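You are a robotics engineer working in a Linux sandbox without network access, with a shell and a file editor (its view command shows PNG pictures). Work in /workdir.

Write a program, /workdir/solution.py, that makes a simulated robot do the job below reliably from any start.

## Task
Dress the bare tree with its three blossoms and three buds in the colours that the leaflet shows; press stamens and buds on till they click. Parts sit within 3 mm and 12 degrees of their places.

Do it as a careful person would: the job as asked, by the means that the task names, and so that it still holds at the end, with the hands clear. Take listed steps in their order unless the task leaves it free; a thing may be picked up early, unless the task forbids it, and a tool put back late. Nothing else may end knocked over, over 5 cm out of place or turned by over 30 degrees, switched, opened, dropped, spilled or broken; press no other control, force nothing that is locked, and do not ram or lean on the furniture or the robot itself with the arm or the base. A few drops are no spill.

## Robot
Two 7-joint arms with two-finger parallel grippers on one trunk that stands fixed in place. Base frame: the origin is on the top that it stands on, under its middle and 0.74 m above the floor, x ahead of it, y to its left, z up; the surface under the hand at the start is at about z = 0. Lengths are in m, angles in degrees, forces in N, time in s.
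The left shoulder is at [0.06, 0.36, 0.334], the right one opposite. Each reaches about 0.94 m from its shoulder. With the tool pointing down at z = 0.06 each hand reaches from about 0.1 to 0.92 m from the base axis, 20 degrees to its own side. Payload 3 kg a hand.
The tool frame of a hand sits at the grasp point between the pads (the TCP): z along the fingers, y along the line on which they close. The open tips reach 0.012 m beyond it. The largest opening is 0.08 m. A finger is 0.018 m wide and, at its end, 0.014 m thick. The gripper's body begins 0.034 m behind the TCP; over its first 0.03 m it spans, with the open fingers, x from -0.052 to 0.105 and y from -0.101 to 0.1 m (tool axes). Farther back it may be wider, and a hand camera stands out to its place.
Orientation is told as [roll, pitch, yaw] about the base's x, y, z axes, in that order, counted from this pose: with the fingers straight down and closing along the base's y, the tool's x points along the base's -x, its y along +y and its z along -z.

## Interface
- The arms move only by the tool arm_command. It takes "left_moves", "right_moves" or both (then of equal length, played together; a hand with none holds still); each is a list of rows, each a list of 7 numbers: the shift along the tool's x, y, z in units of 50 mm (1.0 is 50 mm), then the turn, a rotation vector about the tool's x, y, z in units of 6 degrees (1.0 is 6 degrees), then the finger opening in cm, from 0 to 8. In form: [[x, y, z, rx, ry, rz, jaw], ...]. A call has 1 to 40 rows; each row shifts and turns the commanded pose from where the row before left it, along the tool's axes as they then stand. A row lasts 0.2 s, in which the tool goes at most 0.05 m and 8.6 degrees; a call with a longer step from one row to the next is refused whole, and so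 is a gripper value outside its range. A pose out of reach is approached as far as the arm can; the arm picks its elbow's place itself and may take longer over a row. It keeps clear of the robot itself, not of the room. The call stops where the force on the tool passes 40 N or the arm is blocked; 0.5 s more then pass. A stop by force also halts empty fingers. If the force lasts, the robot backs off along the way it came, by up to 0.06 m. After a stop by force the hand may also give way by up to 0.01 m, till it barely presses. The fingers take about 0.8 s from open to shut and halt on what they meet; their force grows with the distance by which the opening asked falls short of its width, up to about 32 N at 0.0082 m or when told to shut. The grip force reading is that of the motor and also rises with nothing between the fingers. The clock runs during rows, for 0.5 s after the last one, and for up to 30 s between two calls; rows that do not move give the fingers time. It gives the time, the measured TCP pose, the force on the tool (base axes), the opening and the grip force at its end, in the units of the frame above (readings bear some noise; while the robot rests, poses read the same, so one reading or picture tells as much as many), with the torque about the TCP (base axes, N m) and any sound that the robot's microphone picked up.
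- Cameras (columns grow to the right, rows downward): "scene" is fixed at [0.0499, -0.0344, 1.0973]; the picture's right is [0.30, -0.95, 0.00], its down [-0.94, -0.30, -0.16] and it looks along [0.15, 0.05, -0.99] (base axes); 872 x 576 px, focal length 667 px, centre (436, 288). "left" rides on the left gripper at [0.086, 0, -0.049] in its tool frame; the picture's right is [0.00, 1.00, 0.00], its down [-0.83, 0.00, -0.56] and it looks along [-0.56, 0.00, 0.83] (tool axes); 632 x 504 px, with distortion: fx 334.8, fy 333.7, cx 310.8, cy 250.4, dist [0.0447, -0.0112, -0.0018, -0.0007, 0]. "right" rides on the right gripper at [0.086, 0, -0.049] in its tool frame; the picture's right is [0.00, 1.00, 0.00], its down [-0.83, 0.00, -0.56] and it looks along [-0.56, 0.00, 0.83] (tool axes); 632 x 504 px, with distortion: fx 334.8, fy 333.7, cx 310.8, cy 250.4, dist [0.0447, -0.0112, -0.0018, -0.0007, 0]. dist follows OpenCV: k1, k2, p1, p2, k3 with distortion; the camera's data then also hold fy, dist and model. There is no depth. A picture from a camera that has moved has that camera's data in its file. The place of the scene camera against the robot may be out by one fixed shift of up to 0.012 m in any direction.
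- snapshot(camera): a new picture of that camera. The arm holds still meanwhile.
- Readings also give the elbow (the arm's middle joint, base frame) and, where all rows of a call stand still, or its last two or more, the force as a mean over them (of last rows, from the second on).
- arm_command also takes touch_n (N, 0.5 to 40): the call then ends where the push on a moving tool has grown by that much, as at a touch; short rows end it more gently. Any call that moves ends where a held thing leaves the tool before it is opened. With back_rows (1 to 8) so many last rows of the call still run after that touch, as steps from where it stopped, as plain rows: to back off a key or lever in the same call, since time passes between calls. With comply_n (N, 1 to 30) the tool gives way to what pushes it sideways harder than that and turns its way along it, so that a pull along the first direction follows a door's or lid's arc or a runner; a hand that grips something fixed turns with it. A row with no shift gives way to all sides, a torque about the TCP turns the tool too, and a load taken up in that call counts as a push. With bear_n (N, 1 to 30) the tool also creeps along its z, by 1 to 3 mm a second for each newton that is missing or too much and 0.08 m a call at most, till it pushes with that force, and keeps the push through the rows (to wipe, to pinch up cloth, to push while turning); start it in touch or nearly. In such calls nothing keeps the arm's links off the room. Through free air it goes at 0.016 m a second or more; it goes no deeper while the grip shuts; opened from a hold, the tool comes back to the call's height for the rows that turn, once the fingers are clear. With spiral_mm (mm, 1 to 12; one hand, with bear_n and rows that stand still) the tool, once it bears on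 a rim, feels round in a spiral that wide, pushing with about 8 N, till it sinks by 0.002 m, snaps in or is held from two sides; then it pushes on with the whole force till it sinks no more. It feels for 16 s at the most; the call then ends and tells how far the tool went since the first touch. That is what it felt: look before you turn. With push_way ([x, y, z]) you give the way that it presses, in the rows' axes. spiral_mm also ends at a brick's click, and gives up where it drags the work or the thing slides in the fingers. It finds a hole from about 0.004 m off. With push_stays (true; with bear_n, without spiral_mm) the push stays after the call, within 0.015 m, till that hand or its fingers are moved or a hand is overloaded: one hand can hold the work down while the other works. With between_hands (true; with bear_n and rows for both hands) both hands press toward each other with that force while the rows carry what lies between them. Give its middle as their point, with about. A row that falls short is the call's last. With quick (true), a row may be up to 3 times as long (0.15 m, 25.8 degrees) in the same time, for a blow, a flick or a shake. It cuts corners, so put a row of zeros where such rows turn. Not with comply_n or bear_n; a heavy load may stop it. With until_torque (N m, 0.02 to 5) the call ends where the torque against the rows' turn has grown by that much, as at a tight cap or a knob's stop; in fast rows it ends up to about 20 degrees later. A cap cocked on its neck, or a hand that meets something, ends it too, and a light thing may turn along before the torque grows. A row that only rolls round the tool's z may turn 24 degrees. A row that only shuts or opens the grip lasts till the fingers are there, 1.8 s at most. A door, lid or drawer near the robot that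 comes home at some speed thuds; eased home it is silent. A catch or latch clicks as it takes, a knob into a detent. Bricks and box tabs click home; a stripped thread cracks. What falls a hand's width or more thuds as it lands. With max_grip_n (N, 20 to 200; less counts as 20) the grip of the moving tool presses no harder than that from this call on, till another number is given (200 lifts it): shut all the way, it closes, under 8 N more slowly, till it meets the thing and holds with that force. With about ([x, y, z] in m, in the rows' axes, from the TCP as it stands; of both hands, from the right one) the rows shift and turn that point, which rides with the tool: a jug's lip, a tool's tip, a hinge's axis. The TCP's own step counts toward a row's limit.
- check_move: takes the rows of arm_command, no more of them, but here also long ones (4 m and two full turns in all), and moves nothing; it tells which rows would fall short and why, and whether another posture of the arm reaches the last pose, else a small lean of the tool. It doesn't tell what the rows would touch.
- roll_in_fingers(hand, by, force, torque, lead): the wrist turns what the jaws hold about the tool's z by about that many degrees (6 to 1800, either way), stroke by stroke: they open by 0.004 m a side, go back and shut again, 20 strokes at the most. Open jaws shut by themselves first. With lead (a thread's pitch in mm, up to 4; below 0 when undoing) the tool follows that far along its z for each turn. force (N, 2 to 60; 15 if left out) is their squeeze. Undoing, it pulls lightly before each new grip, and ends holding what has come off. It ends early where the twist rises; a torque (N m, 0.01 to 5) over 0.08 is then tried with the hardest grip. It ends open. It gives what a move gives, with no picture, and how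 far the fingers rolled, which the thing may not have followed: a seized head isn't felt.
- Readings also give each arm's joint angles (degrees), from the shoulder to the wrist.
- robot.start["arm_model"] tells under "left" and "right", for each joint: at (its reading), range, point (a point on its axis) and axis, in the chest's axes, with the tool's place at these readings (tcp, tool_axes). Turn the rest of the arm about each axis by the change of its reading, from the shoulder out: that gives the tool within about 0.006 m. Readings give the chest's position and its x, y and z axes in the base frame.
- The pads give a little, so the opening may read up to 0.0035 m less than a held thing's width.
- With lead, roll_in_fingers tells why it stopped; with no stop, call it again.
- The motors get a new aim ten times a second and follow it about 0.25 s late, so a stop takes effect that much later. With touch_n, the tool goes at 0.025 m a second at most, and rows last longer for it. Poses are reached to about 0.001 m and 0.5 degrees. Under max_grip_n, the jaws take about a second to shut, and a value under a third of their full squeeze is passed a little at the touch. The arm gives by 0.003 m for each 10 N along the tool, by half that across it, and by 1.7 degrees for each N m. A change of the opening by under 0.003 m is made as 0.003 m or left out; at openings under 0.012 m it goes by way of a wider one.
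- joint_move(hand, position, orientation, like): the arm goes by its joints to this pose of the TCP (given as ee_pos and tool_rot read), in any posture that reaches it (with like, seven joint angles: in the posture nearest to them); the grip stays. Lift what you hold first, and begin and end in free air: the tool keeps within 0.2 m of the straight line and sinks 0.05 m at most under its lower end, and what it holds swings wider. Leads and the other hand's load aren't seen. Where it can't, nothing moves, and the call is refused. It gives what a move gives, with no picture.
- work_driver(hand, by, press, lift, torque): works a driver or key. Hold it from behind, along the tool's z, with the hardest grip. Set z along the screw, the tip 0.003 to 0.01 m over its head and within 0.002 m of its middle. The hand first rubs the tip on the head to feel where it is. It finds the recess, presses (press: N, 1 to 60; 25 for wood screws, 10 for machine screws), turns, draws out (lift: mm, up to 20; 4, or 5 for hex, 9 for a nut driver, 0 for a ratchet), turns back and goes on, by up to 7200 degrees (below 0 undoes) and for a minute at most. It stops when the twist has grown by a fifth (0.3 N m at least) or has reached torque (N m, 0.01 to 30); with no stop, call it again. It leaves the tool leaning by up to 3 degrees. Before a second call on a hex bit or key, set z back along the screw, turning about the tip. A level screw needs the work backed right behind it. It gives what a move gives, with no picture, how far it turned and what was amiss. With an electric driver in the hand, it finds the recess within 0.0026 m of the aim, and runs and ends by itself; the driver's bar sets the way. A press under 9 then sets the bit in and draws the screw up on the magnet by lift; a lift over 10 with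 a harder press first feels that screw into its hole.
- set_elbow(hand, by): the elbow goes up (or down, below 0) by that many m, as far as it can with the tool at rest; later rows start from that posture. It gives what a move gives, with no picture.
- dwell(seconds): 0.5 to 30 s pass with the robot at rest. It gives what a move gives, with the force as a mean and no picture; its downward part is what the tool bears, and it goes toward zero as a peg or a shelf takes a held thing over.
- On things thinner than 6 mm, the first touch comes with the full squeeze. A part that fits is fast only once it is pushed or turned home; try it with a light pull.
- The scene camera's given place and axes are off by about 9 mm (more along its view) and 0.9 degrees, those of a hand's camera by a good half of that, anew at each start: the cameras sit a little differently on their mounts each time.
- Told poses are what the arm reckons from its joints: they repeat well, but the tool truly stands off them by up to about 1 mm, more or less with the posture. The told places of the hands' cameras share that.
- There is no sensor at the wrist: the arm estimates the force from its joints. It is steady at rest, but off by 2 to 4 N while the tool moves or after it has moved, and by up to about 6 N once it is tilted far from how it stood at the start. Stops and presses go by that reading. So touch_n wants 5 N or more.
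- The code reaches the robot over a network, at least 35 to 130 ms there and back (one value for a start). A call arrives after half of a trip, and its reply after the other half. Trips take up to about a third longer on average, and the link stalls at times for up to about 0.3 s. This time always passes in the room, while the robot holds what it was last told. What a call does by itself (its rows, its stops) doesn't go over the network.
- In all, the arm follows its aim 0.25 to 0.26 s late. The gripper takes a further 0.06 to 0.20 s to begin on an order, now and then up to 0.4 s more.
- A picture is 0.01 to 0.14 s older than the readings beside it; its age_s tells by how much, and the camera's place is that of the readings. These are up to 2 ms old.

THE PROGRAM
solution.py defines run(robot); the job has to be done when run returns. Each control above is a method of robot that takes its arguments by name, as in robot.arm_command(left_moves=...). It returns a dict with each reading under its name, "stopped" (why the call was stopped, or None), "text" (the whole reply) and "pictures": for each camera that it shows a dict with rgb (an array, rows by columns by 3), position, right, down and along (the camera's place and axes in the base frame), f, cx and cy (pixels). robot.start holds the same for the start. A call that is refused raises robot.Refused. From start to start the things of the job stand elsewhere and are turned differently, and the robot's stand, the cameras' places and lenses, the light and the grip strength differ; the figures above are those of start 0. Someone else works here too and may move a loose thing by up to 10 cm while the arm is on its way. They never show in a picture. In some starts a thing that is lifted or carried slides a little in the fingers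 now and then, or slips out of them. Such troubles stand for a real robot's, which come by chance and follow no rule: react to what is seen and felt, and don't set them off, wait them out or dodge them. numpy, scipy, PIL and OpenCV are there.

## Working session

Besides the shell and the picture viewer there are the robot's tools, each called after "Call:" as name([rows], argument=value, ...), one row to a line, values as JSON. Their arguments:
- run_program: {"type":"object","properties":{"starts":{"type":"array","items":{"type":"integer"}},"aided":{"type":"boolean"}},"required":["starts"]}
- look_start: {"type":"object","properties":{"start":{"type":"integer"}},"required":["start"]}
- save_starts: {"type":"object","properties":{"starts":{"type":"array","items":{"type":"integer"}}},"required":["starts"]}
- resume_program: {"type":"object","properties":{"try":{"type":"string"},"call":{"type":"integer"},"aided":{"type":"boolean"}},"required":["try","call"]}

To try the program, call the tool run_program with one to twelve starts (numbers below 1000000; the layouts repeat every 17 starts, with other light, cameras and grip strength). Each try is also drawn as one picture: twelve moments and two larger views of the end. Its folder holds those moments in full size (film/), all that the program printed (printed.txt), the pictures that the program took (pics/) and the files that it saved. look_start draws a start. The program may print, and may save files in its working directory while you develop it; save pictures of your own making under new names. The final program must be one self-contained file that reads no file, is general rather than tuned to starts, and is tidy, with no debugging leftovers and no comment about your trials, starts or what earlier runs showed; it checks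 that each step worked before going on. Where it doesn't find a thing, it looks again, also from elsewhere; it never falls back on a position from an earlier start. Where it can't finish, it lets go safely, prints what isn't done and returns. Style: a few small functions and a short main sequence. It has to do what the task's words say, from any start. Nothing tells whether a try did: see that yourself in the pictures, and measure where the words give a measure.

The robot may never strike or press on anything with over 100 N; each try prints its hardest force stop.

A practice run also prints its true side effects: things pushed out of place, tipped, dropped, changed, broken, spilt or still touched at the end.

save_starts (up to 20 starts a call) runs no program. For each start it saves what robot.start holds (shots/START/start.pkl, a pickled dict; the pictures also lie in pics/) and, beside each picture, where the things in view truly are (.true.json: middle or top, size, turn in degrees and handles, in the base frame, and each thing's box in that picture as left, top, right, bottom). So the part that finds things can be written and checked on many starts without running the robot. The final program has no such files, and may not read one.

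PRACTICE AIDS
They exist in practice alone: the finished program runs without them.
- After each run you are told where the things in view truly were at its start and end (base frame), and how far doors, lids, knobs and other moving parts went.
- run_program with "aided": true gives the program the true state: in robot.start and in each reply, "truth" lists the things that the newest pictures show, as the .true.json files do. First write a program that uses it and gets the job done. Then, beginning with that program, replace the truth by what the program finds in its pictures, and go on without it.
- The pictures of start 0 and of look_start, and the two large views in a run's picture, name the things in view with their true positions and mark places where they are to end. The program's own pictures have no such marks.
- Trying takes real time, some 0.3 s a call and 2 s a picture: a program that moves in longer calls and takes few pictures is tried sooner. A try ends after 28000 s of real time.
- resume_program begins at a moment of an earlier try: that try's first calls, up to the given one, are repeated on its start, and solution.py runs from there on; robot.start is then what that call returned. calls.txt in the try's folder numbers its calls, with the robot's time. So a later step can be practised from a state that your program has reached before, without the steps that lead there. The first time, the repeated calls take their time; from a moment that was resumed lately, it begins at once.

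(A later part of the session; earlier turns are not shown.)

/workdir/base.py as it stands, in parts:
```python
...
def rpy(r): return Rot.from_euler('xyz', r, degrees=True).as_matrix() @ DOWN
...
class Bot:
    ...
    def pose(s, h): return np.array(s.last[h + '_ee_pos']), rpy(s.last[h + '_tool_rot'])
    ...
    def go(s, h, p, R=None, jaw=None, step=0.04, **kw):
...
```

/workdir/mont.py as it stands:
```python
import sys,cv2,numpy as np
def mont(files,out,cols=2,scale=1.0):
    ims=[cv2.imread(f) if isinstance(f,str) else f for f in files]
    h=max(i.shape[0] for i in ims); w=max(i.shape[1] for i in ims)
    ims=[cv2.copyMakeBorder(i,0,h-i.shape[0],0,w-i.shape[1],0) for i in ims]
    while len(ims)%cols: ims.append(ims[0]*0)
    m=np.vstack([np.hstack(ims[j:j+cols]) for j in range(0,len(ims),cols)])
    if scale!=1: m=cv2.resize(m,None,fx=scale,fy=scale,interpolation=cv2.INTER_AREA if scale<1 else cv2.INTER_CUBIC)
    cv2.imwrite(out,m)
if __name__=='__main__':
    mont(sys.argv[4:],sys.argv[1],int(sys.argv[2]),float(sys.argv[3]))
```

Call:
run_program(starts=[0])

```text
start 0: the program ran to its end; ended at 77 s after 73 calls; force stops 0; side effects: none; picture: runs/004_start0/film.png
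truly, at the start (base frame, m): large petal ring middle [0.392, 0.259, 0.014], turned 5.0 degrees; small petal ring middle [0.302, 0.036, 0.017], turned 83.0 degrees; large petal ring middle [0.478, -0.055, 0.018], turned 115.0 degrees; small petal ring middle [0.14, 0.071, 0.008], turned 23.0 degrees; large petal ring middle [0.429, 0.133, 0.018], turned 166.0 degrees; small petal ring middle [0.562, 0.155, 0.008], turned 114.0 degrees; stamen middle [0.123, -0.262, 0.007], turned 11.0 degrees; flower bud middle [0.529, -0.405, 0.011], turned -162.0 degrees; stamen middle [0.451, -0.305, 0.016], turned -102.0 degrees; flower bud middle [0.495, -0.285, 0.019], turned -97.0 degrees; stamen middle [0.525, -0.151, 0.007], turned 2.0 degrees; flower bud middle [0.28, -0.31, 0.019], turned 138.0 degrees; blossom tree leaflet middle [0.63, -0.13, 0.133], turned -90.0 degrees; bare tree middle [0.322, -0.13, 0.087], turned -90.0 degrees; grey project board middle [0.35, -0.13, 0.005], turned -90.0 degrees
truly, at the end (base frame, m): large petal ring middle [0.392, 0.259, 0.014], turned 5.0 degrees; small petal ring middle [0.302, 0.036, 0.017], turned 83.0 degrees; large petal ring middle [0.478, -0.055, 0.018], turned 115.0 degrees; small petal ring middle [0.14, 0.071, 0.008], turned 23.0 degrees; large petal ring middle [0.429, 0.133, 0.018], turned 166.0 degrees; small petal ring middle [0.562, 0.155, 0.008], turned 114.0 degrees; flower bud middle [0.529, -0.405, 0.011], turned -162.0 degrees; stamen middle [0.451, -0.305, 0.016], turned -102.0 degrees; flower bud middle [0.495, -0.285, 0.019], turned -97.0 degrees; stamen middle [0.525, -0.151, 0.007], turned 2.0 degrees; flower bud middle [0.28, -0.31, 0.019], turned 138.0 degrees; bare tree middle [0.322, -0.13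, 0.087], turned -90.0 degrees
 "right hand would fall short: row 5, 6, 7, 8, 9, 10 (row 5: the arm would meet the robot's body; short by 0.014 m and 0.0 degrees; no clear posture reaches the last pose from here)", 'right hand would fall short': "row 5, 6, 7, 8, 9, 10 (row 5: the arm would meet the robot's body; short by 0.014 m and 0.0 degrees; no clear posture reaches the last pose from here)"}
right [0.28, -0.31, 0.012] [0, 0, 0] 10 {'stopped': None, 'text': 'every row is in reach', 'every row is in reach': ''}
left [0.166, 0.462, 0.012] [0, 0, 45] 11 {'stopped': None, 'text': "left hand would fall short: row 5, 6, 7, 8, 9, 10, 11 (row 5: the arm would meet the robot's body; short by 0.018 m and 2.0 degrees; no clear posture reaches the last pose from here)", 'left hand would fall short': "row 5, 6, 7, 8, 9, 10, 11 (row 5: the arm would meet the robot's body; short by 0.018 m and 2.0 degrees; no clear posture reaches the last pose from here)"}
left [0.166, 0.462, 0.012] [0, 35, 45] 11 {'stopped': None, 'text': 'every row is in reach', 'every row is in reach': ''}
left [0.036, 0.197, 0.012] [0, 0, -90] 13 {'stopped': None, 'text': "left hand would fall short: row 5, 6, 7, 8, 9, 10, 11, 12, 13 (row 5: the arm would meet the robot's body; short by 0.027 m and 5.0 degrees; no clear posture reaches the last pose from here; it does with the tool turned by [30.0, 0.0, 0.0] degrees about the base axes)", 'left hand would fall short': "row 5, 6, 7, 8, 9, 10, 11, 12, 13 (row 5: the arm would meet the robot's body; short by 0.027 m and 5.0 degrees; no clear posture reaches the last pose from here; it does with the tool turned by [30.0, 0.0, 0.0] degrees about the base axes)"}
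left [0.123, -0.262, 0.012] [0, 0, -90] 19 {'stopped': None, 'text': 'left hand would fall short: row 18, 19 (row 18: the arm would meet the other arm; short by 0.02 m and 2.0 degrees; no clear posture reaches the last pose from here)', 'left hand would fall short': 'row 18, 19 (row 18: the arm would meet the other arm; short by 0.02 m and 2.0 degrees; no clear posture reaches the last pose from here)'}
left [0.05, 0.0, 0.012] [0, 0, -90] 15 {'stopped': None, 'text': "left hand would fall short: row 12, 13, 14, 15 (row 12: the arm would meet the robot's body; short by 0.015 m and 2.0 degrees; no clear posture reaches the last pose from here)", 'left hand would fall short': "row 12, 13, 14, 15 (row 12: the arm would meet the robot's body; short by 0.015 m and 2.0 degrees; no clear posture reaches the last pose from here)"}
```

```bash
cd /workdir; grep -v '^go' runs/004_start0/printed.txt | cut -c1-330 | head -3
cat > cal.py <<'E'
import numpy as np, cv2, pickle, itertools
from scipy.spatial.transform import Rotation as Rot
from scipy.optimize import least_squares
def K_of(p): return np.array([[p['f'],0,p['cx']],[0,p.get('fy',p['f']),p['cy']],[0,0,1.]]), np.array(p.get('dist',np.zeros(5)),float)
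def axes(p):
    C=np.column_stack([p['right'],p['down'],p['along']]); u,_,v=np.linalg.svd(C); return u@v
class View:
    def __init__(s,p,x=np.zeros(6)):
        s.p=p; s.K,s.d=K_of(p); s.C0=axes(p); s.o0=np.array(p['position']); s.set(x); s.rgb=p['rgb']
    def set(s,x):
        s.C=s.C0@Rot.from_rotvec(x[3:6]).as_matrix(); s.o=s.o0+s.C0@x[:3]; return s
    def proj(s,P):
        P=np.asarray(P,float); q=(P-s.o)@s.C; x=q[...,0]/q[...,2]; y=q[...,1]/q[...,2]
        r=x*x+y*y; k1,k2,p1,p2,k3=s.d; g=1+r*(k1+r*(k2+r*k3))
        return np.stack([s.K[0,0]*(x*g+2*p1*x*y+p2*(r+2*x*x))+s.K[0,2], s.K[1,1]*(y*g+p1*(r+2*y*y)+2*p2*x*y)+s.K[1,2]],-1)
    def norm(s,uv):
        n=cv2.undistortPoints(np.asarray(uv,float).reshape(-1,1,2),s.K,s.d).reshape(-1,2); return np.c_[n,np.ones(len(n))]
    def hit(s,n,z):
        r=n@s.C.T; return s.o+r*((z-s.o[2])/r[:,2])[:,None]
    def ortho(s,c,half,res,z):
        X,Y=np.meshgrid(np.arange(-half[0],half[0],res),np.arange(-half[1],half[1],res),indexing='ij')
        uv=s.proj(np.stack([X+c[0],Y+c[1],X*0+z],-1)).astype(np.float32)
        return cv2.remap(s.rgb,uv[...,0],uv[...,1],cv2.INTER_CUBIC),uv
def calib(D,z0=0.045,free_f=False):
    V=[View(d['pic']) for d in D]; F=[]; sift=cv2.SIFT_create(contrastThreshold=0.03)
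    for v in V:
        im,uv=v.ortho((0.322,-0.13),(0.065,0.13),0.0004,z0)
        k,de=sift.detectAndCompute(cv2.cvtColor(im,cv2.COLOR_RGB2GRAY),None)
        pt=np.array([a.pt for a in k],np.float32)
        u=cv2.remap(uv,pt[None,:,0],pt[None,:,1],cv2.INTER_LINEAR)[0]
        F.append((pt,de,v.norm(u)))
    M=[]
    for i,j in itertools.combinations(range(len(V)),2):
        m=cv2.BFMatcher().knnMatch(F[i][1],F[j][1],k=2); m=np.array([(a.queryIdx,a.trainIdx) for a,b in m if a.distance<0.7*b.distance])
        if len(m)<15: continue
        H,ok=cv2.findHomography(F[i][0][m[:,0]],F[j][0][m[:,1]],cv2.RANSAC,1.2); m=m[ok[:,0]>0]
        if len(m)>=12: M.append((i,j,F[i][2][m[:,0]],F[j][2][m[:,1]]))
    def res(x,split=False):
        for v in V: v.set(x)
        s=np.array([1+x[7]*free_f,1+x[7]*free_f,1])
        r=[(V[i].hit(a*s,x[6])-V[j].hit(b*s,x[6]))[:,:2]*1000 for i,j,a,b in M]
        return r if split else np.concatenate(r).ravel()
    o=least_squares(res,np.r_[np.zeros(6),z0,0],loss='soft_l1',f_scale=0.3,x_scale=0.001)
    return o.x,res(o.x,True),M
if __name__=='__main__':
    D=pickle.load(open('runs/004_start0/D.pkl','rb'))
    for h in('right','left'):
        d=[a for a in D if a['h']==h]
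        for name,sel,ff in(('all',d,0),('allf',d,1),('yaw',d[:5],0),('yaw+',d[:8],0),('other',d[5:],0)):
            x,r,M=calib(sel,free_f=ff)
            print(h,name,(x[:3]*1000).round(2),np.degrees(x[3:6]).round(2),(x[6]*1000).round(2),x[7].round(4),'rms',np.sqrt(np.mean(np.concatenate(r)**2)).round(3),len(M),sum(len(m[2]) for m in M))
            if name=='all':
                np.save(f'tmp/cal_{h}.npy',x)
                print([(m[0],m[1],len(a),a.mean(0).round(2).tolist()) for m,a in zip(M,r) if m[0]==0])
E
python3 cal.py
```

```text
right [0.123, -0.262, 0.012] [0, 0, 90] 13 {'stopped': None, 'text': "right hand would fall short: row 5, 6, 7, 8, 9, 10, 11, 12, 13 (row 5: the arm would meet the robot's body; short by 0.015 m and 3.0 degrees; no clear posture reaches the last pose from here)", 'right hand would fall short': "row 5, 6, 7, 8, 9, 10, 11, 12, 13 
right [0.123, -0.262, 0.012] [0, 30, 30] 12 {'stopped': None, 'text': "right hand would fall short: row 6, 7, 8, 9, 10, 11, 12 (row 6: the arm would meet the robot's body; short by 0.006 m and 1.0 degrees; no clear posture reaches the last pose from here; it does with the tool turned by [-27.0, 9.0, 11.0] degrees about the base 
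right [0.2, -0.36, 0.012] [0, 0, 0] 10 {'stopped': None, 'text': "right hand would fall short: row 5, 6, 7, 8, 9, 10 (row 5: the arm would meet the robot's body; short by 0.014 m and 0.0 degrees; no clear posture reaches the last pose from here)", 'right hand would fall short': "row 5, 6, 7, 8, 9, 10 (row 5: the arm would meet t
right all [ 0.77 -0.95  6.01] [-0.26  0.25  0.04] 46.39 0.0 rms 0.226 91 29297
[(0, 1, 459, [-0.31, 0.18]), (0, 2, 324, [-0.21, 0.45]), (0, 3, 384, [-0.23, 0.41]), (0, 4, 245, [-0.35, 0.04]), (0, 5, 388, [-0.21, 0.2]), (0, 6, 557, [-0.22, 0.16]), (0, 7, 323, [-0.23, 0.42]), (0, 8, 388, [-0.09, 0.44]), (0, 9, 622, [-0.41, 0.22]), (0, 10, 633, [-0.27, 0.29]), (0, 11, 388, [-0.25, 0.36]), (0, 12, 489, [-0.21, 0.43]), (0, 13, 239, [-0.17, 0.43])]
right allf [ 0.77 -0.93  6.22] [-0.26  0.25  0.04] 46.4 0.0011 rms 0.226 91 29297
right yaw [18.15 20.5  34.96] [ -0.26 -10.88  16.6 ] 110.33 0.0 rms 0.219 10 3022
right yaw+ [ 0.42 -0.85  6.  ] [-0.24  0.33  0.06] 46.41 0.0 rms 0.234 28 9478
right other [ 0.76 -0.72  6.12] [-0.29  0.22  0.04] 46.42 0.0 rms 0.181 36 11860
left all [-0.25 -0.49 -5.87] [-0.29  0.61 -0.63] 45.77 0.0 rms 0.378 91 13780
[(0, 1, 237, [0.05, -0.09]), (0, 2, 135, [0.31, 0.06]), (0, 3, 199, [-0.01, -0.11]), (0, 4, 54, [0.65, -0.22]), (0, 5, 123, [0.52, -0.02]), (0, 6, 206, [0.56, 0.17]), (0, 7, 126, [0.82, 0.28]), (0, 8, 196, [0.85, 0.18]), (0, 9, 224, [0.37, 0.01]), (0, 10, 277, [0.68, 0.01]), (0, 11, 128, [0.43, 0.3]), (0, 12, 212, [0.03, 0.09]), (0, 13, 140, [0.35, -0.19])]
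left allf [-0.25 -0.48 -5.81] [-0.29  0.61 -0.63] 45.78 0.0003 rms 0.378 91 13780
left yaw [  3.    27.45 -38.82] [-0.34 -0.64  1.18] 100.64 0.0 rms 0.216 10 1348
left yaw+ [-0.5  -0.48 -6.61] [-0.39  0.68 -0.69] 46.93 0.0 rms 0.246 28 4212
left other [-0.77 -0.37 -5.35] [-0.43  0.59 -0.63] 45.71 0.0 rms 0.324 36 6177
```

```bash
cd /workdir; cat > t.py <<'E'
from cal import *
from mont import mont
D=pickle.load(open('runs/004_start0/D.pkl','rb'))
d=[a for a in D if a['h']=='right']
mont([cv2.resize(a['pic']['rgb'][80:400,110:520,::-1],None,fx=1.8,fy=1.8,interpolation=cv2.INTER_CUBIC) for a in (d[11],d[12],d[13],d[8])],'tmp/a.png',2)
E
python3 t.py
```

```text
(no output)
```

View /workdir/tmp/a.png

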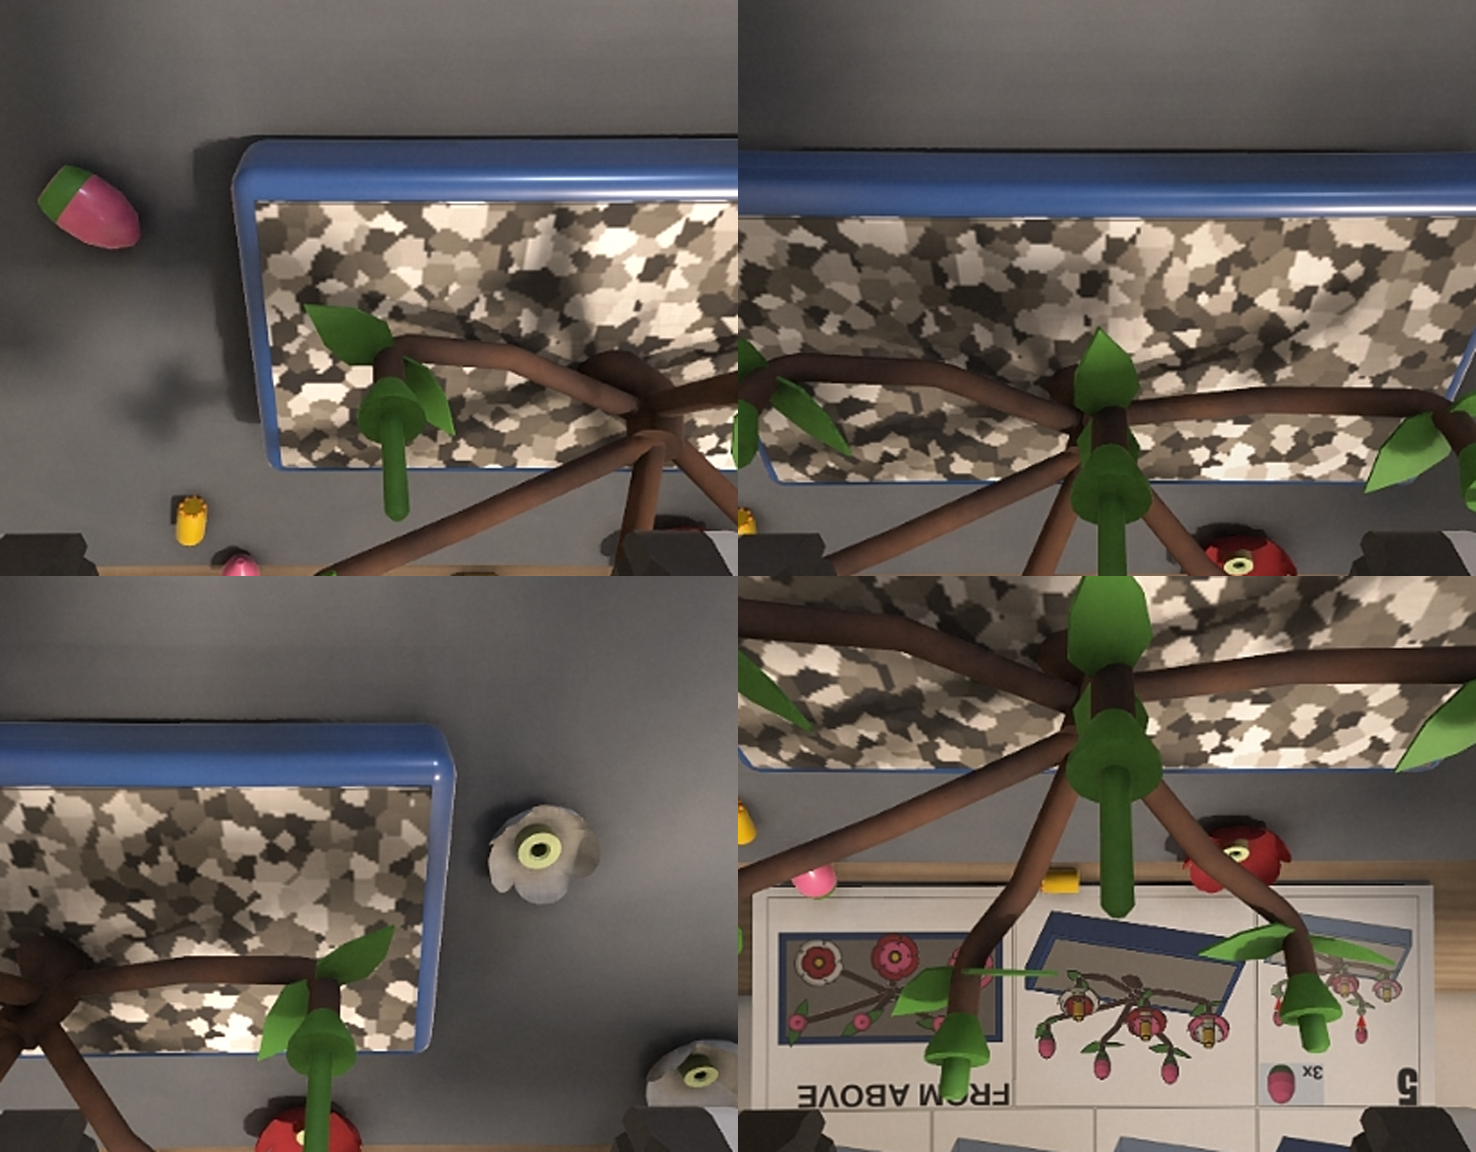

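```bash
cd /workdir; cat > t.py <<'E'
from cal import *
from mont import mont
D=pickle.load(open('runs/004_start0/D.pkl','rb'))
V=[View(a['pic'],np.load(f"tmp/cal_{a['h']}.npy")) for a in D if a['h']=='right']
def green(rgb):
    f=rgb.astype(np.float32); return (f[...,1]-np.maximum(f[...,0],f[...,2]))/(f[...,1]+15)
G=[(green(v.rgb)>0.12).astype(np.float32) for v in V]
def occ(P):
    s=0;n=0
    for v,g in zip(V,G):
        uv=v.proj(P); ok=(uv[...,0]>1)&(uv[...,0]<630)&(uv[...,1]>1)&(uv[...,1]<502)&~((uv[...,1]>372)&(abs(uv[...,0]-308)>135))
        u=np.clip(uv.round().astype(int),0,[631,503]); s=s+g[u[...,1],u[...,0]]*ok; n=n+ok
    return (s/np.maximum(n,1))*(n>=5)
X,Y,Z=np.meshgrid(np.arange(0.25,0.41,0.001),np.arange(-0.28,0.02,0.001),np.arange(0.05,0.18,0.001),indexing='ij')
o=occ(np.stack([X,Y,Z],-1))>0.85
from scipy import ndimage as N
l,n=N.label(o)
for i in range(1,n+1):
    m=l==i
    if m.sum()>300:
        zt=Z[m].max(); t=m&(Z>zt-0.008)
        print(m.sum(),X[t].mean().round(4),Y[t].mean().round(4),zt.round(4),Z[m].min().round(3),[round(2*np.sqrt((m&(abs(Z-z)<1e-4)).sum()/np.pi),1) for z in np.arange(zt,zt-0.045,-0.002)])
E
python3 t.py | sed 's/np.float64//g; s/[()]//g'
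```

```text
2594 0.2685 -0.1281 0.117 0.093 [2.0, 6.8, 10.5, 13.5, 15.6, 16.2, 15.8, 14.6, 12.4, 10.5, 7.7, 3.9, 1.1, 0.0, 0.0, 0.0, 0.0, 0.0, 0.0, 0.0, 0.0, 0.0, 0.0]
3475 0.2785 -0.221 0.1 0.074 [1.1, 5.0, 8.8, 11.7, 14.4, 16.5, 17.3, 17.6, 16.9, 15.4, 13.4, 10.6, 7.6, 3.0, 0.0, 0.0, 0.0, 0.0, 0.0, 0.0, 0.0, 0.0, 0.0]
1821 0.2841 -0.0319 0.102 0.083 [2.0, 6.9, 10.4, 13.5, 15.2, 14.7, 13.0, 10.6, 8.2, 5.3, 0.0, 0.0, 0.0, 0.0, 0.0, 0.0, 0.0, 0.0, 0.0, 0.0, 0.0, 0.0, 0.0]
6084 0.2842 -0.1259 0.154 0.097 [2.0, 4.8, 5.2, 5.3, 5.3, 5.0, 5.4, 5.5, 6.3, 7.3, 9.0, 11.6, 13.9, 15.5, 15.8, 15.1, 13.9, 13.2, 13.3, 14.3, 15.3, 15.6, 16.7]
3463 0.2901 -0.2138 0.134 0.091 [2.5, 5.0, 5.4, 5.6, 6.2, 6.3, 6.2, 6.2, 6.5, 7.4, 9.4, 11.3, 13.4, 15.4, 16.3, 16.0, 14.8, 13.4, 11.6, 9.8, 7.7, 4.2, 0.0]
2011 0.3003 -0.2024 0.096 0.075 [3.2, 7.0, 10.4, 13.5, 14.8, 14.9, 13.8, 11.9, 9.7, 7.2, 3.4, 0.0, 0.0, 0.0, 0.0, 0.0, 0.0, 0.0, 0.0, 0.0, 0.0, 0.0, 0.0]
3501 0.2979 -0.0384 0.141 0.097 [1.1, 4.4, 5.6, 6.2, 6.3, 5.9, 6.3, 6.4, 6.1, 6.3, 8.5, 10.2, 12.4, 14.6, 16.0, 15.9, 15.2, 14.3, 12.8, 11.3, 9.2, 6.5, 2.0]
3157 0.3078 -0.0496 0.104 0.077 [3.2, 6.7, 10.2, 13.4, 15.9, 16.9, 16.7, 16.2, 14.6, 12.8, 10.8, 8.1, 5.6, 3.4, 0.0, 0.0, 0.0, 0.0, 0.0, 0.0, 0.0, 0.0, 0.0]
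1890 0.3434 -0.2316 0.123 0.105 [2.3, 7.9, 11.7, 14.0, 15.2, 15.0, 13.2, 10.3, 7.2, 1.6, 0.0, 0.0, 0.0, 0.0, 0.0, 0.0, 0.0, 0.0, 0.0, 0.0, 0.0, 0.0, 0.0]
510 0.3533 -0.1518 0.139 0.13 [2.3, 9.4, 10.5, 9.5, 5.2, 0.0, 0.0, 0.0, 0.0, 0.0, 0.0, 0.0, 0.0, 0.0, 0.0, 0.0, 0.0, 0.0, 0.0, 0.0, 0.0, 0.0, 0.0]
3553 0.358 -0.2361 0.146 0.118 [3.6, 7.7, 10.5, 11.8, 13.9, 15.8, 16.5, 16.5, 15.8, 15.1, 14.0, 12.3, 9.4, 6.7, 2.0, 0.0, 0.0, 0.0, 0.0, 0.0, 0.0, 0.0, 0.0]
2859 0.3583 -0.1632 0.166 0.141 [3.0, 7.0, 9.5, 11.1, 13.0, 15.4, 15.9, 15.6, 14.7, 13.9, 11.9, 9.3, 4.4, 0.0, 0.0, 0.0, 0.0, 0.0, 0.0, 0.0, 0.0, 0.0, 0.0]
3229 0.3607 -0.0739 0.155 0.129 [3.4, 8.4, 11.0, 12.3, 14.0, 15.5, 16.5, 15.9, 15.1, 13.9, 12.6, 10.8, 7.1, 2.3, 0.0, 0.0, 0.0, 0.0, 0.0, 0.0, 0.0, 0.0, 0.0]
2197 0.3613 -0.0873 0.131 0.113 [1.1, 8.5, 12.9, 16.0, 16.9, 15.9, 14.1, 10.7, 7.1, 2.5, 0.0, 0.0, 0.0, 0.0, 0.0, 0.0, 0.0, 0.0, 0.0, 0.0, 0.0, 0.0, 0.0]
2127 0.3667 -0.1766 0.143 0.125 [3.7, 10.2, 14.7, 16.4, 15.7, 14.6, 12.5, 9.2, 5.6, 2.5, 0.0, 0.0, 0.0, 0.0, 0.0, 0.0, 0.0, 0.0, 0.0, 0.0, 0.0, 0.0, 0.0]
1084 0.3662 -0.0567 0.128 0.116 [5.5, 12.0, 14.4, 13.1, 9.8, 6.2, 2.5, 0.0, 0.0, 0.0, 0.0, 0.0, 0.0, 0.0, 0.0, 0.0, 0.0, 0.0, 0.0, 0.0, 0.0, 0.0, 0.0]
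1672 0.3724 -0.2377 0.126 0.105 [2.3, 5.9, 9.1, 11.7, 13.5, 14.3, 13.7, 10.9, 8.1, 6.1, 3.2, 0.0, 0.0, 0.0, 0.0, 0.0, 0.0, 0.0, 0.0, 0.0, 0.0, 0.0, 0.0]
```

```bash
cd /workdir; cat base.py > solution.py; cat >> solution.py <<'E'
def run(robot):
    b = Bot(robot)
    D=[]
    def shot(h,name):
        o=robot.snapshot(camera=h); D.append(dict(name=name,h=h,pic=o['pictures'][h],pose=b.pose(h),J=b.last[h+'_joint angles'],w=b.last[h+'_width']))
    b.go('left', [0.42, 0.35, 0.33], rpy([0,0,0]))
    h='right'
    b.go(h, [0.42, -0.4, 0.3], rpy([0,0,0]))
    S=np.array([0.45,-0.57,0])
    for p in (0,35,45,52,58,64,-20,-26,-32,-38):
        R=rpy([0,p,-20])
        b.go(h,S+[0,0,0.07],R,jaw=1.4)
        b.go(h,S+[0,0,0.045],R,jaw=1.4)
        o=b.go(h,S+[0,0,0.005],R,step=0.002,touch_n=6)
        print('TOUCH',p,o[h+'_ee_pos'],o[h+'_tool_rot'],o[h+'_ft_force'],o[h+'_ft_torque'],o['stopped'])
        b.go(h,S+[0,0,0.07],R)
    b.go(h,[0.42,-0.45,0.15],rpy([0,0,0]),jaw=8)
    for name,c in (('stamen',[0.451,-0.305]),('bud',[0.33,-0.31])):
        if name=='bud': c=[0.28,-0.31]
        for yaw,p,z in ((0,0,0.06),(60,0,0.06),(-60,0,0.06),(0,30,0.075),(-90,0,0.06)):
            b.go(h,[*c,z+0.03*(name=='bud')],rpy([0,p,yaw])); shot(h,name)
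        b.go(h,[*c,0.15],rpy([0,0,0]))
    b.go(h,[0.42,-0.45,0.3],rpy([0,0,0]))
    h='left'
    for name,c in (('large',[0.429,0.133]),('small',[0.562,0.155])):
        b.go(h,[*c,0.3],rpy([0,0,0]))
        for yaw,p,z in ((0,0,0.05),(-50,0,0.05),(0,30,0.075),(-30,-15,0.05)):
            b.go(h,[c[0],c[1]+0.02*(name=='small'),z],rpy([0,p,yaw])); shot(h,name)
        b.go(h,[*c,0.3],rpy([0,0,0]))
    b.go('left',[0.40,0.1,0.33],rpy([0,0,0]),jaw=1.4)
    b.go('right',[0.40,-0.17,0.31],rpy([0,-45,90])); shot('right','hand')
    pickle.dump(D,open('D.pkl','wb'))
E
```

```text
(no output)
```

Call:
run_program(starts=[0])

```text
start 0: the program ran to its end; ended at 128 s after 89 calls; force stops 1, the hardest at 40 N; side effects: none; picture: runs/005_start0/film.png
truly, at the start (base frame, m): large petal ring middle [0.392, 0.259, 0.014], turned 5.0 degrees; small petal ring middle [0.302, 0.036, 0.017], turned 83.0 degrees; large petal ring middle [0.478, -0.055, 0.018], turned 115.0 degrees; small petal ring middle [0.14, 0.071, 0.008], turned 23.0 degrees; large petal ring middle [0.429, 0.133, 0.018], turned 166.0 degrees; small petal ring middle [0.562, 0.155, 0.008], turned 114.0 degrees; stamen middle [0.123, -0.262, 0.007], turned 11.0 degrees; flower bud middle [0.529, -0.405, 0.011], turned -162.0 degrees; stamen middle [0.451, -0.305, 0.016], turned -102.0 degrees; flower bud middle [0.495, -0.285, 0.019], turned -97.0 degrees; stamen middle [0.525, -0.151, 0.007], turned 2.0 degrees; flower bud middle [0.28, -0.31, 0.019], turned 138.0 degrees; blossom tree leaflet middle [0.63, -0.13, 0.133], turned -90.0 degrees; bare tree middle [0.322, -0.13, 0.087], turned -90.0 degrees; grey project board middle [0.35, -0.13, 0.005], turned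 -90.0 degrees
truly, at the end (base frame, m): large petal ring middle [0.39, 0.262, 0.012], turned 2.0 degrees; small petal ring middle [0.292, 0.038, 0.017], turned 82.0 degrees; large petal ring middle [0.465, -0.058, 0.018], turned 114.0 degrees; small petal ring middle [0.14, 0.071, 0.008], turned 23.0 degrees; large petal ring middle [0.421, 0.131, 0.018], turned 165.0 degrees; small petal ring middle [0.562, 0.155, 0.008], turned 114.0 degrees; stamen middle [0.123, -0.262, 0.007], turned 11.0 degrees; stamen middle [0.525, -0.151, 0.007], turned 2.0 degrees; flower bud middle [0.265, -0.314, 0.02], turned -43.0 degrees; bare tree middle [0.263, -0.143, 0.087], turned -112.0 degrees; grey project board middle [0.333, -0.13, 0.005], turned -92.0 degrees; blossom tree leaflet middle [0.634, -0.13, 0.133], turned -91.0 degrees
   0.105] err [-1.   0.2 -0.6] ang 0.8 F [1.8, -2.9, -3.7] w 0.0801 None J [-64.9, -54.9, 90.0, 162.3, 58.1, 80.3, -36.3] []
go right [ 0.28 -0.31  0.09] err [-0.4  0.4  5.4] ang 36.2 F [0.3, -0.4, 1.1] w 0.0801 None J [-51.0, -58.5, 86.4, 173.5, 78.6, 71.1, 14.2] []
go right [ 0.28 -0.31  0.15] err [ -0.4   0.5 -52.4] ang 55.5 F [0.0, -0.1, 0.8] w 0.0801 None J [-50.1, -58.7, 85.7, 173.8, 78.3, 71.0, 12.9] []
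go right [ 0.42 -0.45  0.3 ] err [ 0.3 -0.3  0.7] ang 0.1 F [-1.8, -2.8, -0.5] w 0.0801 None J [-71.4, -48.3, 52.7, 149.9, 39.3, 69.7, -46.2] []
go left [0.429 0.133 0.3  ] err [0.4 0.6 0.3] ang 0.1 F [-1.1, -1.5, 2.2] w 0.0801 None J [20.5, -17.9, 10.7, 142.5, 4.0, 55.1, 28.3] []
go left [0.429 0.133 0.05 ] err [-0.6 -0.3 -0.3] ang 0.1 F [1.0, 1.9, 1.2] w 0.0801 None J [21.7, 17.8, 7.9, 148.6, -10.1, 13.9, 39.0] []
go left [0.429 0.133 0.05 ] err [ 0.6 -0.2 -0.1] ang 0.3 F [-0.6, -1.2, 1.1] w 0.0801 None J [10.9, 18.7, 16.5, 147.9, -21.7, 14.9, -2.4] []
go left [0.429 0.133 0.075] err [ 0.5 -0.1  0. ] ang 0.7 F [-0.2, -2.6, -0.2] w 0.0801 None J [6.9, 23.3, 19.6, 130.1, 7.2, 55.3, 21.8] []
go left [0.429 0.133 0.05 ] err [ 0.1 -0.4 -0.1] ang 0.2 F [-0.5, 0.5, 1.4] w 0.0801 None J [36.9, 20.0, -9.9, 155.2, -22.4, -10.7, 20.4] []
go left [0.429 0.133 0.3  ] err [-1.6  0.5 -0.7] ang 0.4 F [0.5, -0.2, 1.0] w 0.0801 None J [19.5, -18.2, 11.9, 143.0, 4.1, 54.7, 28.4] []
go left [0.562 0.155 0.3  ] err [ 0.2  0.1 -0.2] ang 0.4 F [-0.4, 0.4, 2.6] w 0.0801 None J [14.4, 1.1, 7.7, 122.1, 0.0, 57.0, 22.4] []
go left [0.562 0.175 0.05 ] err [ 0.3 -1.1  0.2] ang 0.3 F [-0.4, -1.5, 1.3] w 0.0801 None J [15.0, 27.6, 4.7, 128.9, -5.8, 23.7, 24.2] []
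go left [0.562 0.175 0.05 ] err [-0.1 -0.2  0.3] ang 0.2 F [-0.2, -3.4, 0.7] w 0.0801 None J [4.3, 28.4, 14.2, 128.9, -16.5, 24.1, -17.9] []
go left [0.562 0.175 0.075] err [0.1 0.  0.7] ang 0.6 F [-1.8, -1.5, 0.1] w 0.0801 None J [7.6, 35.8, 10.6, 105.8, 3.0, 67.4, 15.6] []
go left [0.562 0.175 0.05 ] err [ 0.6  0.2 -0.6] ang 0.6 F [1.5, 0.3, 1.2] w 0.0801 None J [10.2, 27.8, 6.9, 137.3, -13.4, 0.6, -0.3] []
go left [0.562 0.155 0.3  ] err [-0.2  1.  -0.2] ang 0.2 F [-0.4, 2.1, 1.8] w 0.0801 None J [10.4, 0.9, 11.7, 122.4, -0.2, 56.6, 22.4] []
go left [0.4  0.1  0.33] err [-0.1  0.4  0.7] ang 0.4 F [1.3, -1.4, -0.8] w 0.014 None J [17.9, -21.7, 18.2, 140.6, 8.0, 60.4, 30.7] []
go right [ 0.4  -0.17  0.31] err [-0.3  1.1  0.2] ang 0.1 F [0.7, -1.6, 0.0] w 0.0801 None J [-28.7, -38.5, 37.9, 156.0, 72.1, 76.1, -120.2] []
```

```bash
cd /workdir; grep TOUCH runs/005_start0/printed.txt | cut -c1-200; grep '^go' runs/005_start0/printed.txt | sed -n '44,56p' | cut -c1-260; cat > t.py <<'E'
from cal import *
from mont import mont
D=pickle.load(open('runs/005_start0/D.pkl','rb'))
ims=[]
for a in D[:-1]:
    v=View(a['pic'],np.load(f"tmp/cal_{a['h']}.npy"))
    c={'stamen':[0.451,-0.305,0.016],'bud':[0.28,-0.31,0.02],'large':[0.421,0.131,0.018],'small':[0.562,0.155,0.008]}[a['name']]
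    u=v.proj(c); r=90 if a['name']=='large' else 60
    ims.append(cv2.resize(cv2.getRectSubPix(v.rgb,(2*r,2*r),tuple(u)),(300,300),interpolation=cv2.INTER_CUBIC)[:,:,::-1])
ims=ims[:5]+ims[5:7]+ims[10:]
mont(ims,'tmp/a.png',5)
cv2.imwrite('tmp/b.png',D[-1]['pic']['rgb'][::-1,::-1,::-1])
E
python3 t.py
```

```text
TOUCH 0 [0.4507, -0.57, 0.0125] [0.2, -0.1, -19.8] [-0.7, 0.6, 3.0] [-0.16, -0.02, 0.15] stopped in row 20 (right hand): the force on the tool changed by as much as was asked; the commanded pose now l
TOUCH 35 [0.4506, -0.5699, 0.0154] [0.0, 35.0, -20.2] [-0.3, -0.1, 0.2] [0.03, 0.06, 0.16] stopped in row 18 (right hand): the force on the tool changed by as much as was asked; the commanded pose now
TOUCH 45 [0.4512, -0.5705, 0.0149] [0.0, 45.1, -20.0] [-0.1, 0.2, 2.1] [-0.05, -0.04, 0.08] stopped in row 18 (right hand): the force on the tool changed by as much as was asked; the commanded pose no
TOUCH 52 [0.4491, -0.57, 0.0147] [-0.1, 52.0, -20.1] [1.0, -2.7, 1.5] [0.11, 0.11, -0.11] stopped in row 18 (right hand): the force on the tool changed by as much as was asked; the commanded pose now 
TOUCH 58 [0.45, -0.5699, 0.0203] [0.1, 57.9, -19.9] [2.0, -1.8, 1.0] [0.11, 0.18, -0.01] stopped in row 15 (right hand): the force on the tool changed by as much as was asked; the commanded pose now l
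TOUCH 64 [0.4503, -0.5702, 0.0273] [-0.3, 64.2, -20.4] [-0.9, -1.2, 1.6] [-0.02, 0.04, 0.02] stopped in row 10 (right hand): the force on the tool changed by as much as was asked; the commanded pose n
TOUCH -20 [0.4494, -0.5691, 0.0146] [0.4, -20.0, -20.3] [-0.7, -1.9, 0.7] [0.14, 0.06, 0.29] stopped in row 17 (right hand): the force on the tool changed by as much as was asked; the commanded pose n
TOUCH -26 [0.4504, -0.5703, 0.0148] [0.0, -26.0, -20.0] [-1.5, -1.0, -1.0] [0.13, -0.15, 0.23] stopped in row 19 (right hand): the force on the tool changed by as much as was asked; the commanded pose
TOUCH -32 [0.4522, -0.5716, 0.059] [0.6, -30.4, -20.3] [-0.7, 0.0, 0.7] [-0.28, -0.05, 0.41] None
TOUCH -38 [0.4531, -0.572, 0.0623] [0.6, -30.3, -19.8] [-1.0, 0.3, 1.8] [-0.32, -0.06, 0.24] None
go right [ 0.451 -0.305  0.06 ] err [-0.1  0.8  0.5] ang 0.5 F [-0.3, -2.9, 3.5] w 0.0801 None J [-33.8, 15.8, 34.4, 154.1, -34.4, 15.7, 32.5] []
go right [ 0.451 -0.305  0.06 ] err [1.5 0.9 0.6] ang 1.3 F [3.7, 8.2, 3.6] w 0.0801 None J [-45.7, 19.3, 44.5, 152.4, -45.4, 19.4, -17.9] []
go right [ 0.451 -0.305  0.06 ] err [ 0.4 -5.7 -1. ] ang 38.1 F [-0.7, -0.6, -0.6] w 0.0801 stopped in row 14 (right hand): the force on the tool passed its limit at 40 N (the readings are from after the stop); the commanded pose is now the measured one J [-31
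go right [ 0.451 -0.305  0.075] err [-0.3  0.   0.6] ang 0.4 F [0.3, -0.5, -0.2] w 0.0801 None J [-37.5, 25.3, 42.4, 135.1, -16.1, 57.7, 19.5] []
go right [ 0.451 -0.305  0.06 ] err [-0.3  0.1 -0.3] ang 0.1 F [-1.7, -0.1, 0.0] w 0.0801 None J [-12.6, 13.0, 16.7, 155.5, -17.6, 12.6, 110.9] []
go right [ 0.451 -0.305  0.15 ] err [-0.8 -0.6 -0.3] ang 0.6 F [-0.4, -0.8, -0.2] w 0.0801 None J [-21.5, -6.4, 30.7, 157.5, 7.6, 27.9, 2.0] []
go right [ 0.28 -0.31  0.09] err [32.7  0.6 11.4] ang 0.6 F [5.0, 3.6, 1.2] w 0.0801 None J [-46.3, -62.6, 89.9, 173.6, 86.5, 62.7, -38.5] []
go right [ 0.28 -0.31  0.09] err [32.7  0.6 11.4] ang 60.5 F [4.8, 3.6, 1.1] w 0.0801 None J [-46.4, -62.6, 89.9, 173.6, 86.4, 62.7, -38.5] []
go right [ 0.28 -0.31  0.09] err [32.7  0.6 11.4] ang 59.5 F [4.8, 3.6, 1.1] w 0.0801 None J [-46.4, -62.6, 89.9, 173.6, 86.4, 62.7, -38.5] []
go right [ 0.28  -0.31   0.105] err [-1.   0.2 -0.6] ang 0.8 F [1.8, -2.9, -3.7] w 0.0801 None J [-64.9, -54.9, 90.0, 162.3, 58.1, 80.3, -36.3] []
go right [ 0.28 -0.31  0.09] err [-0.4  0.4  5.4] ang 36.2 F [0.3, -0.4, 1.1] w 0.0801 None J [-51.0, -58.5, 86.4, 173.5, 78.6, 71.1, 14.2] []
go right [ 0.28 -0.31  0.15] err [ -0.4   0.5 -52.4] ang 55.5 F [0.0, -0.1, 0.8] w 0.0801 None J [-50.1, -58.7, 85.7, 173.8, 78.3, 71.0, 12.9] []
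go right [ 0.42 -0.45  0.3 ] err [ 0.3 -0.3  0.7] ang 0.1 F [-1.8, -2.8, -0.5] w 0.0801 None J [-71.4, -48.3, 52.7, 149.9, 39.3, 69.7, -46.2] []
```

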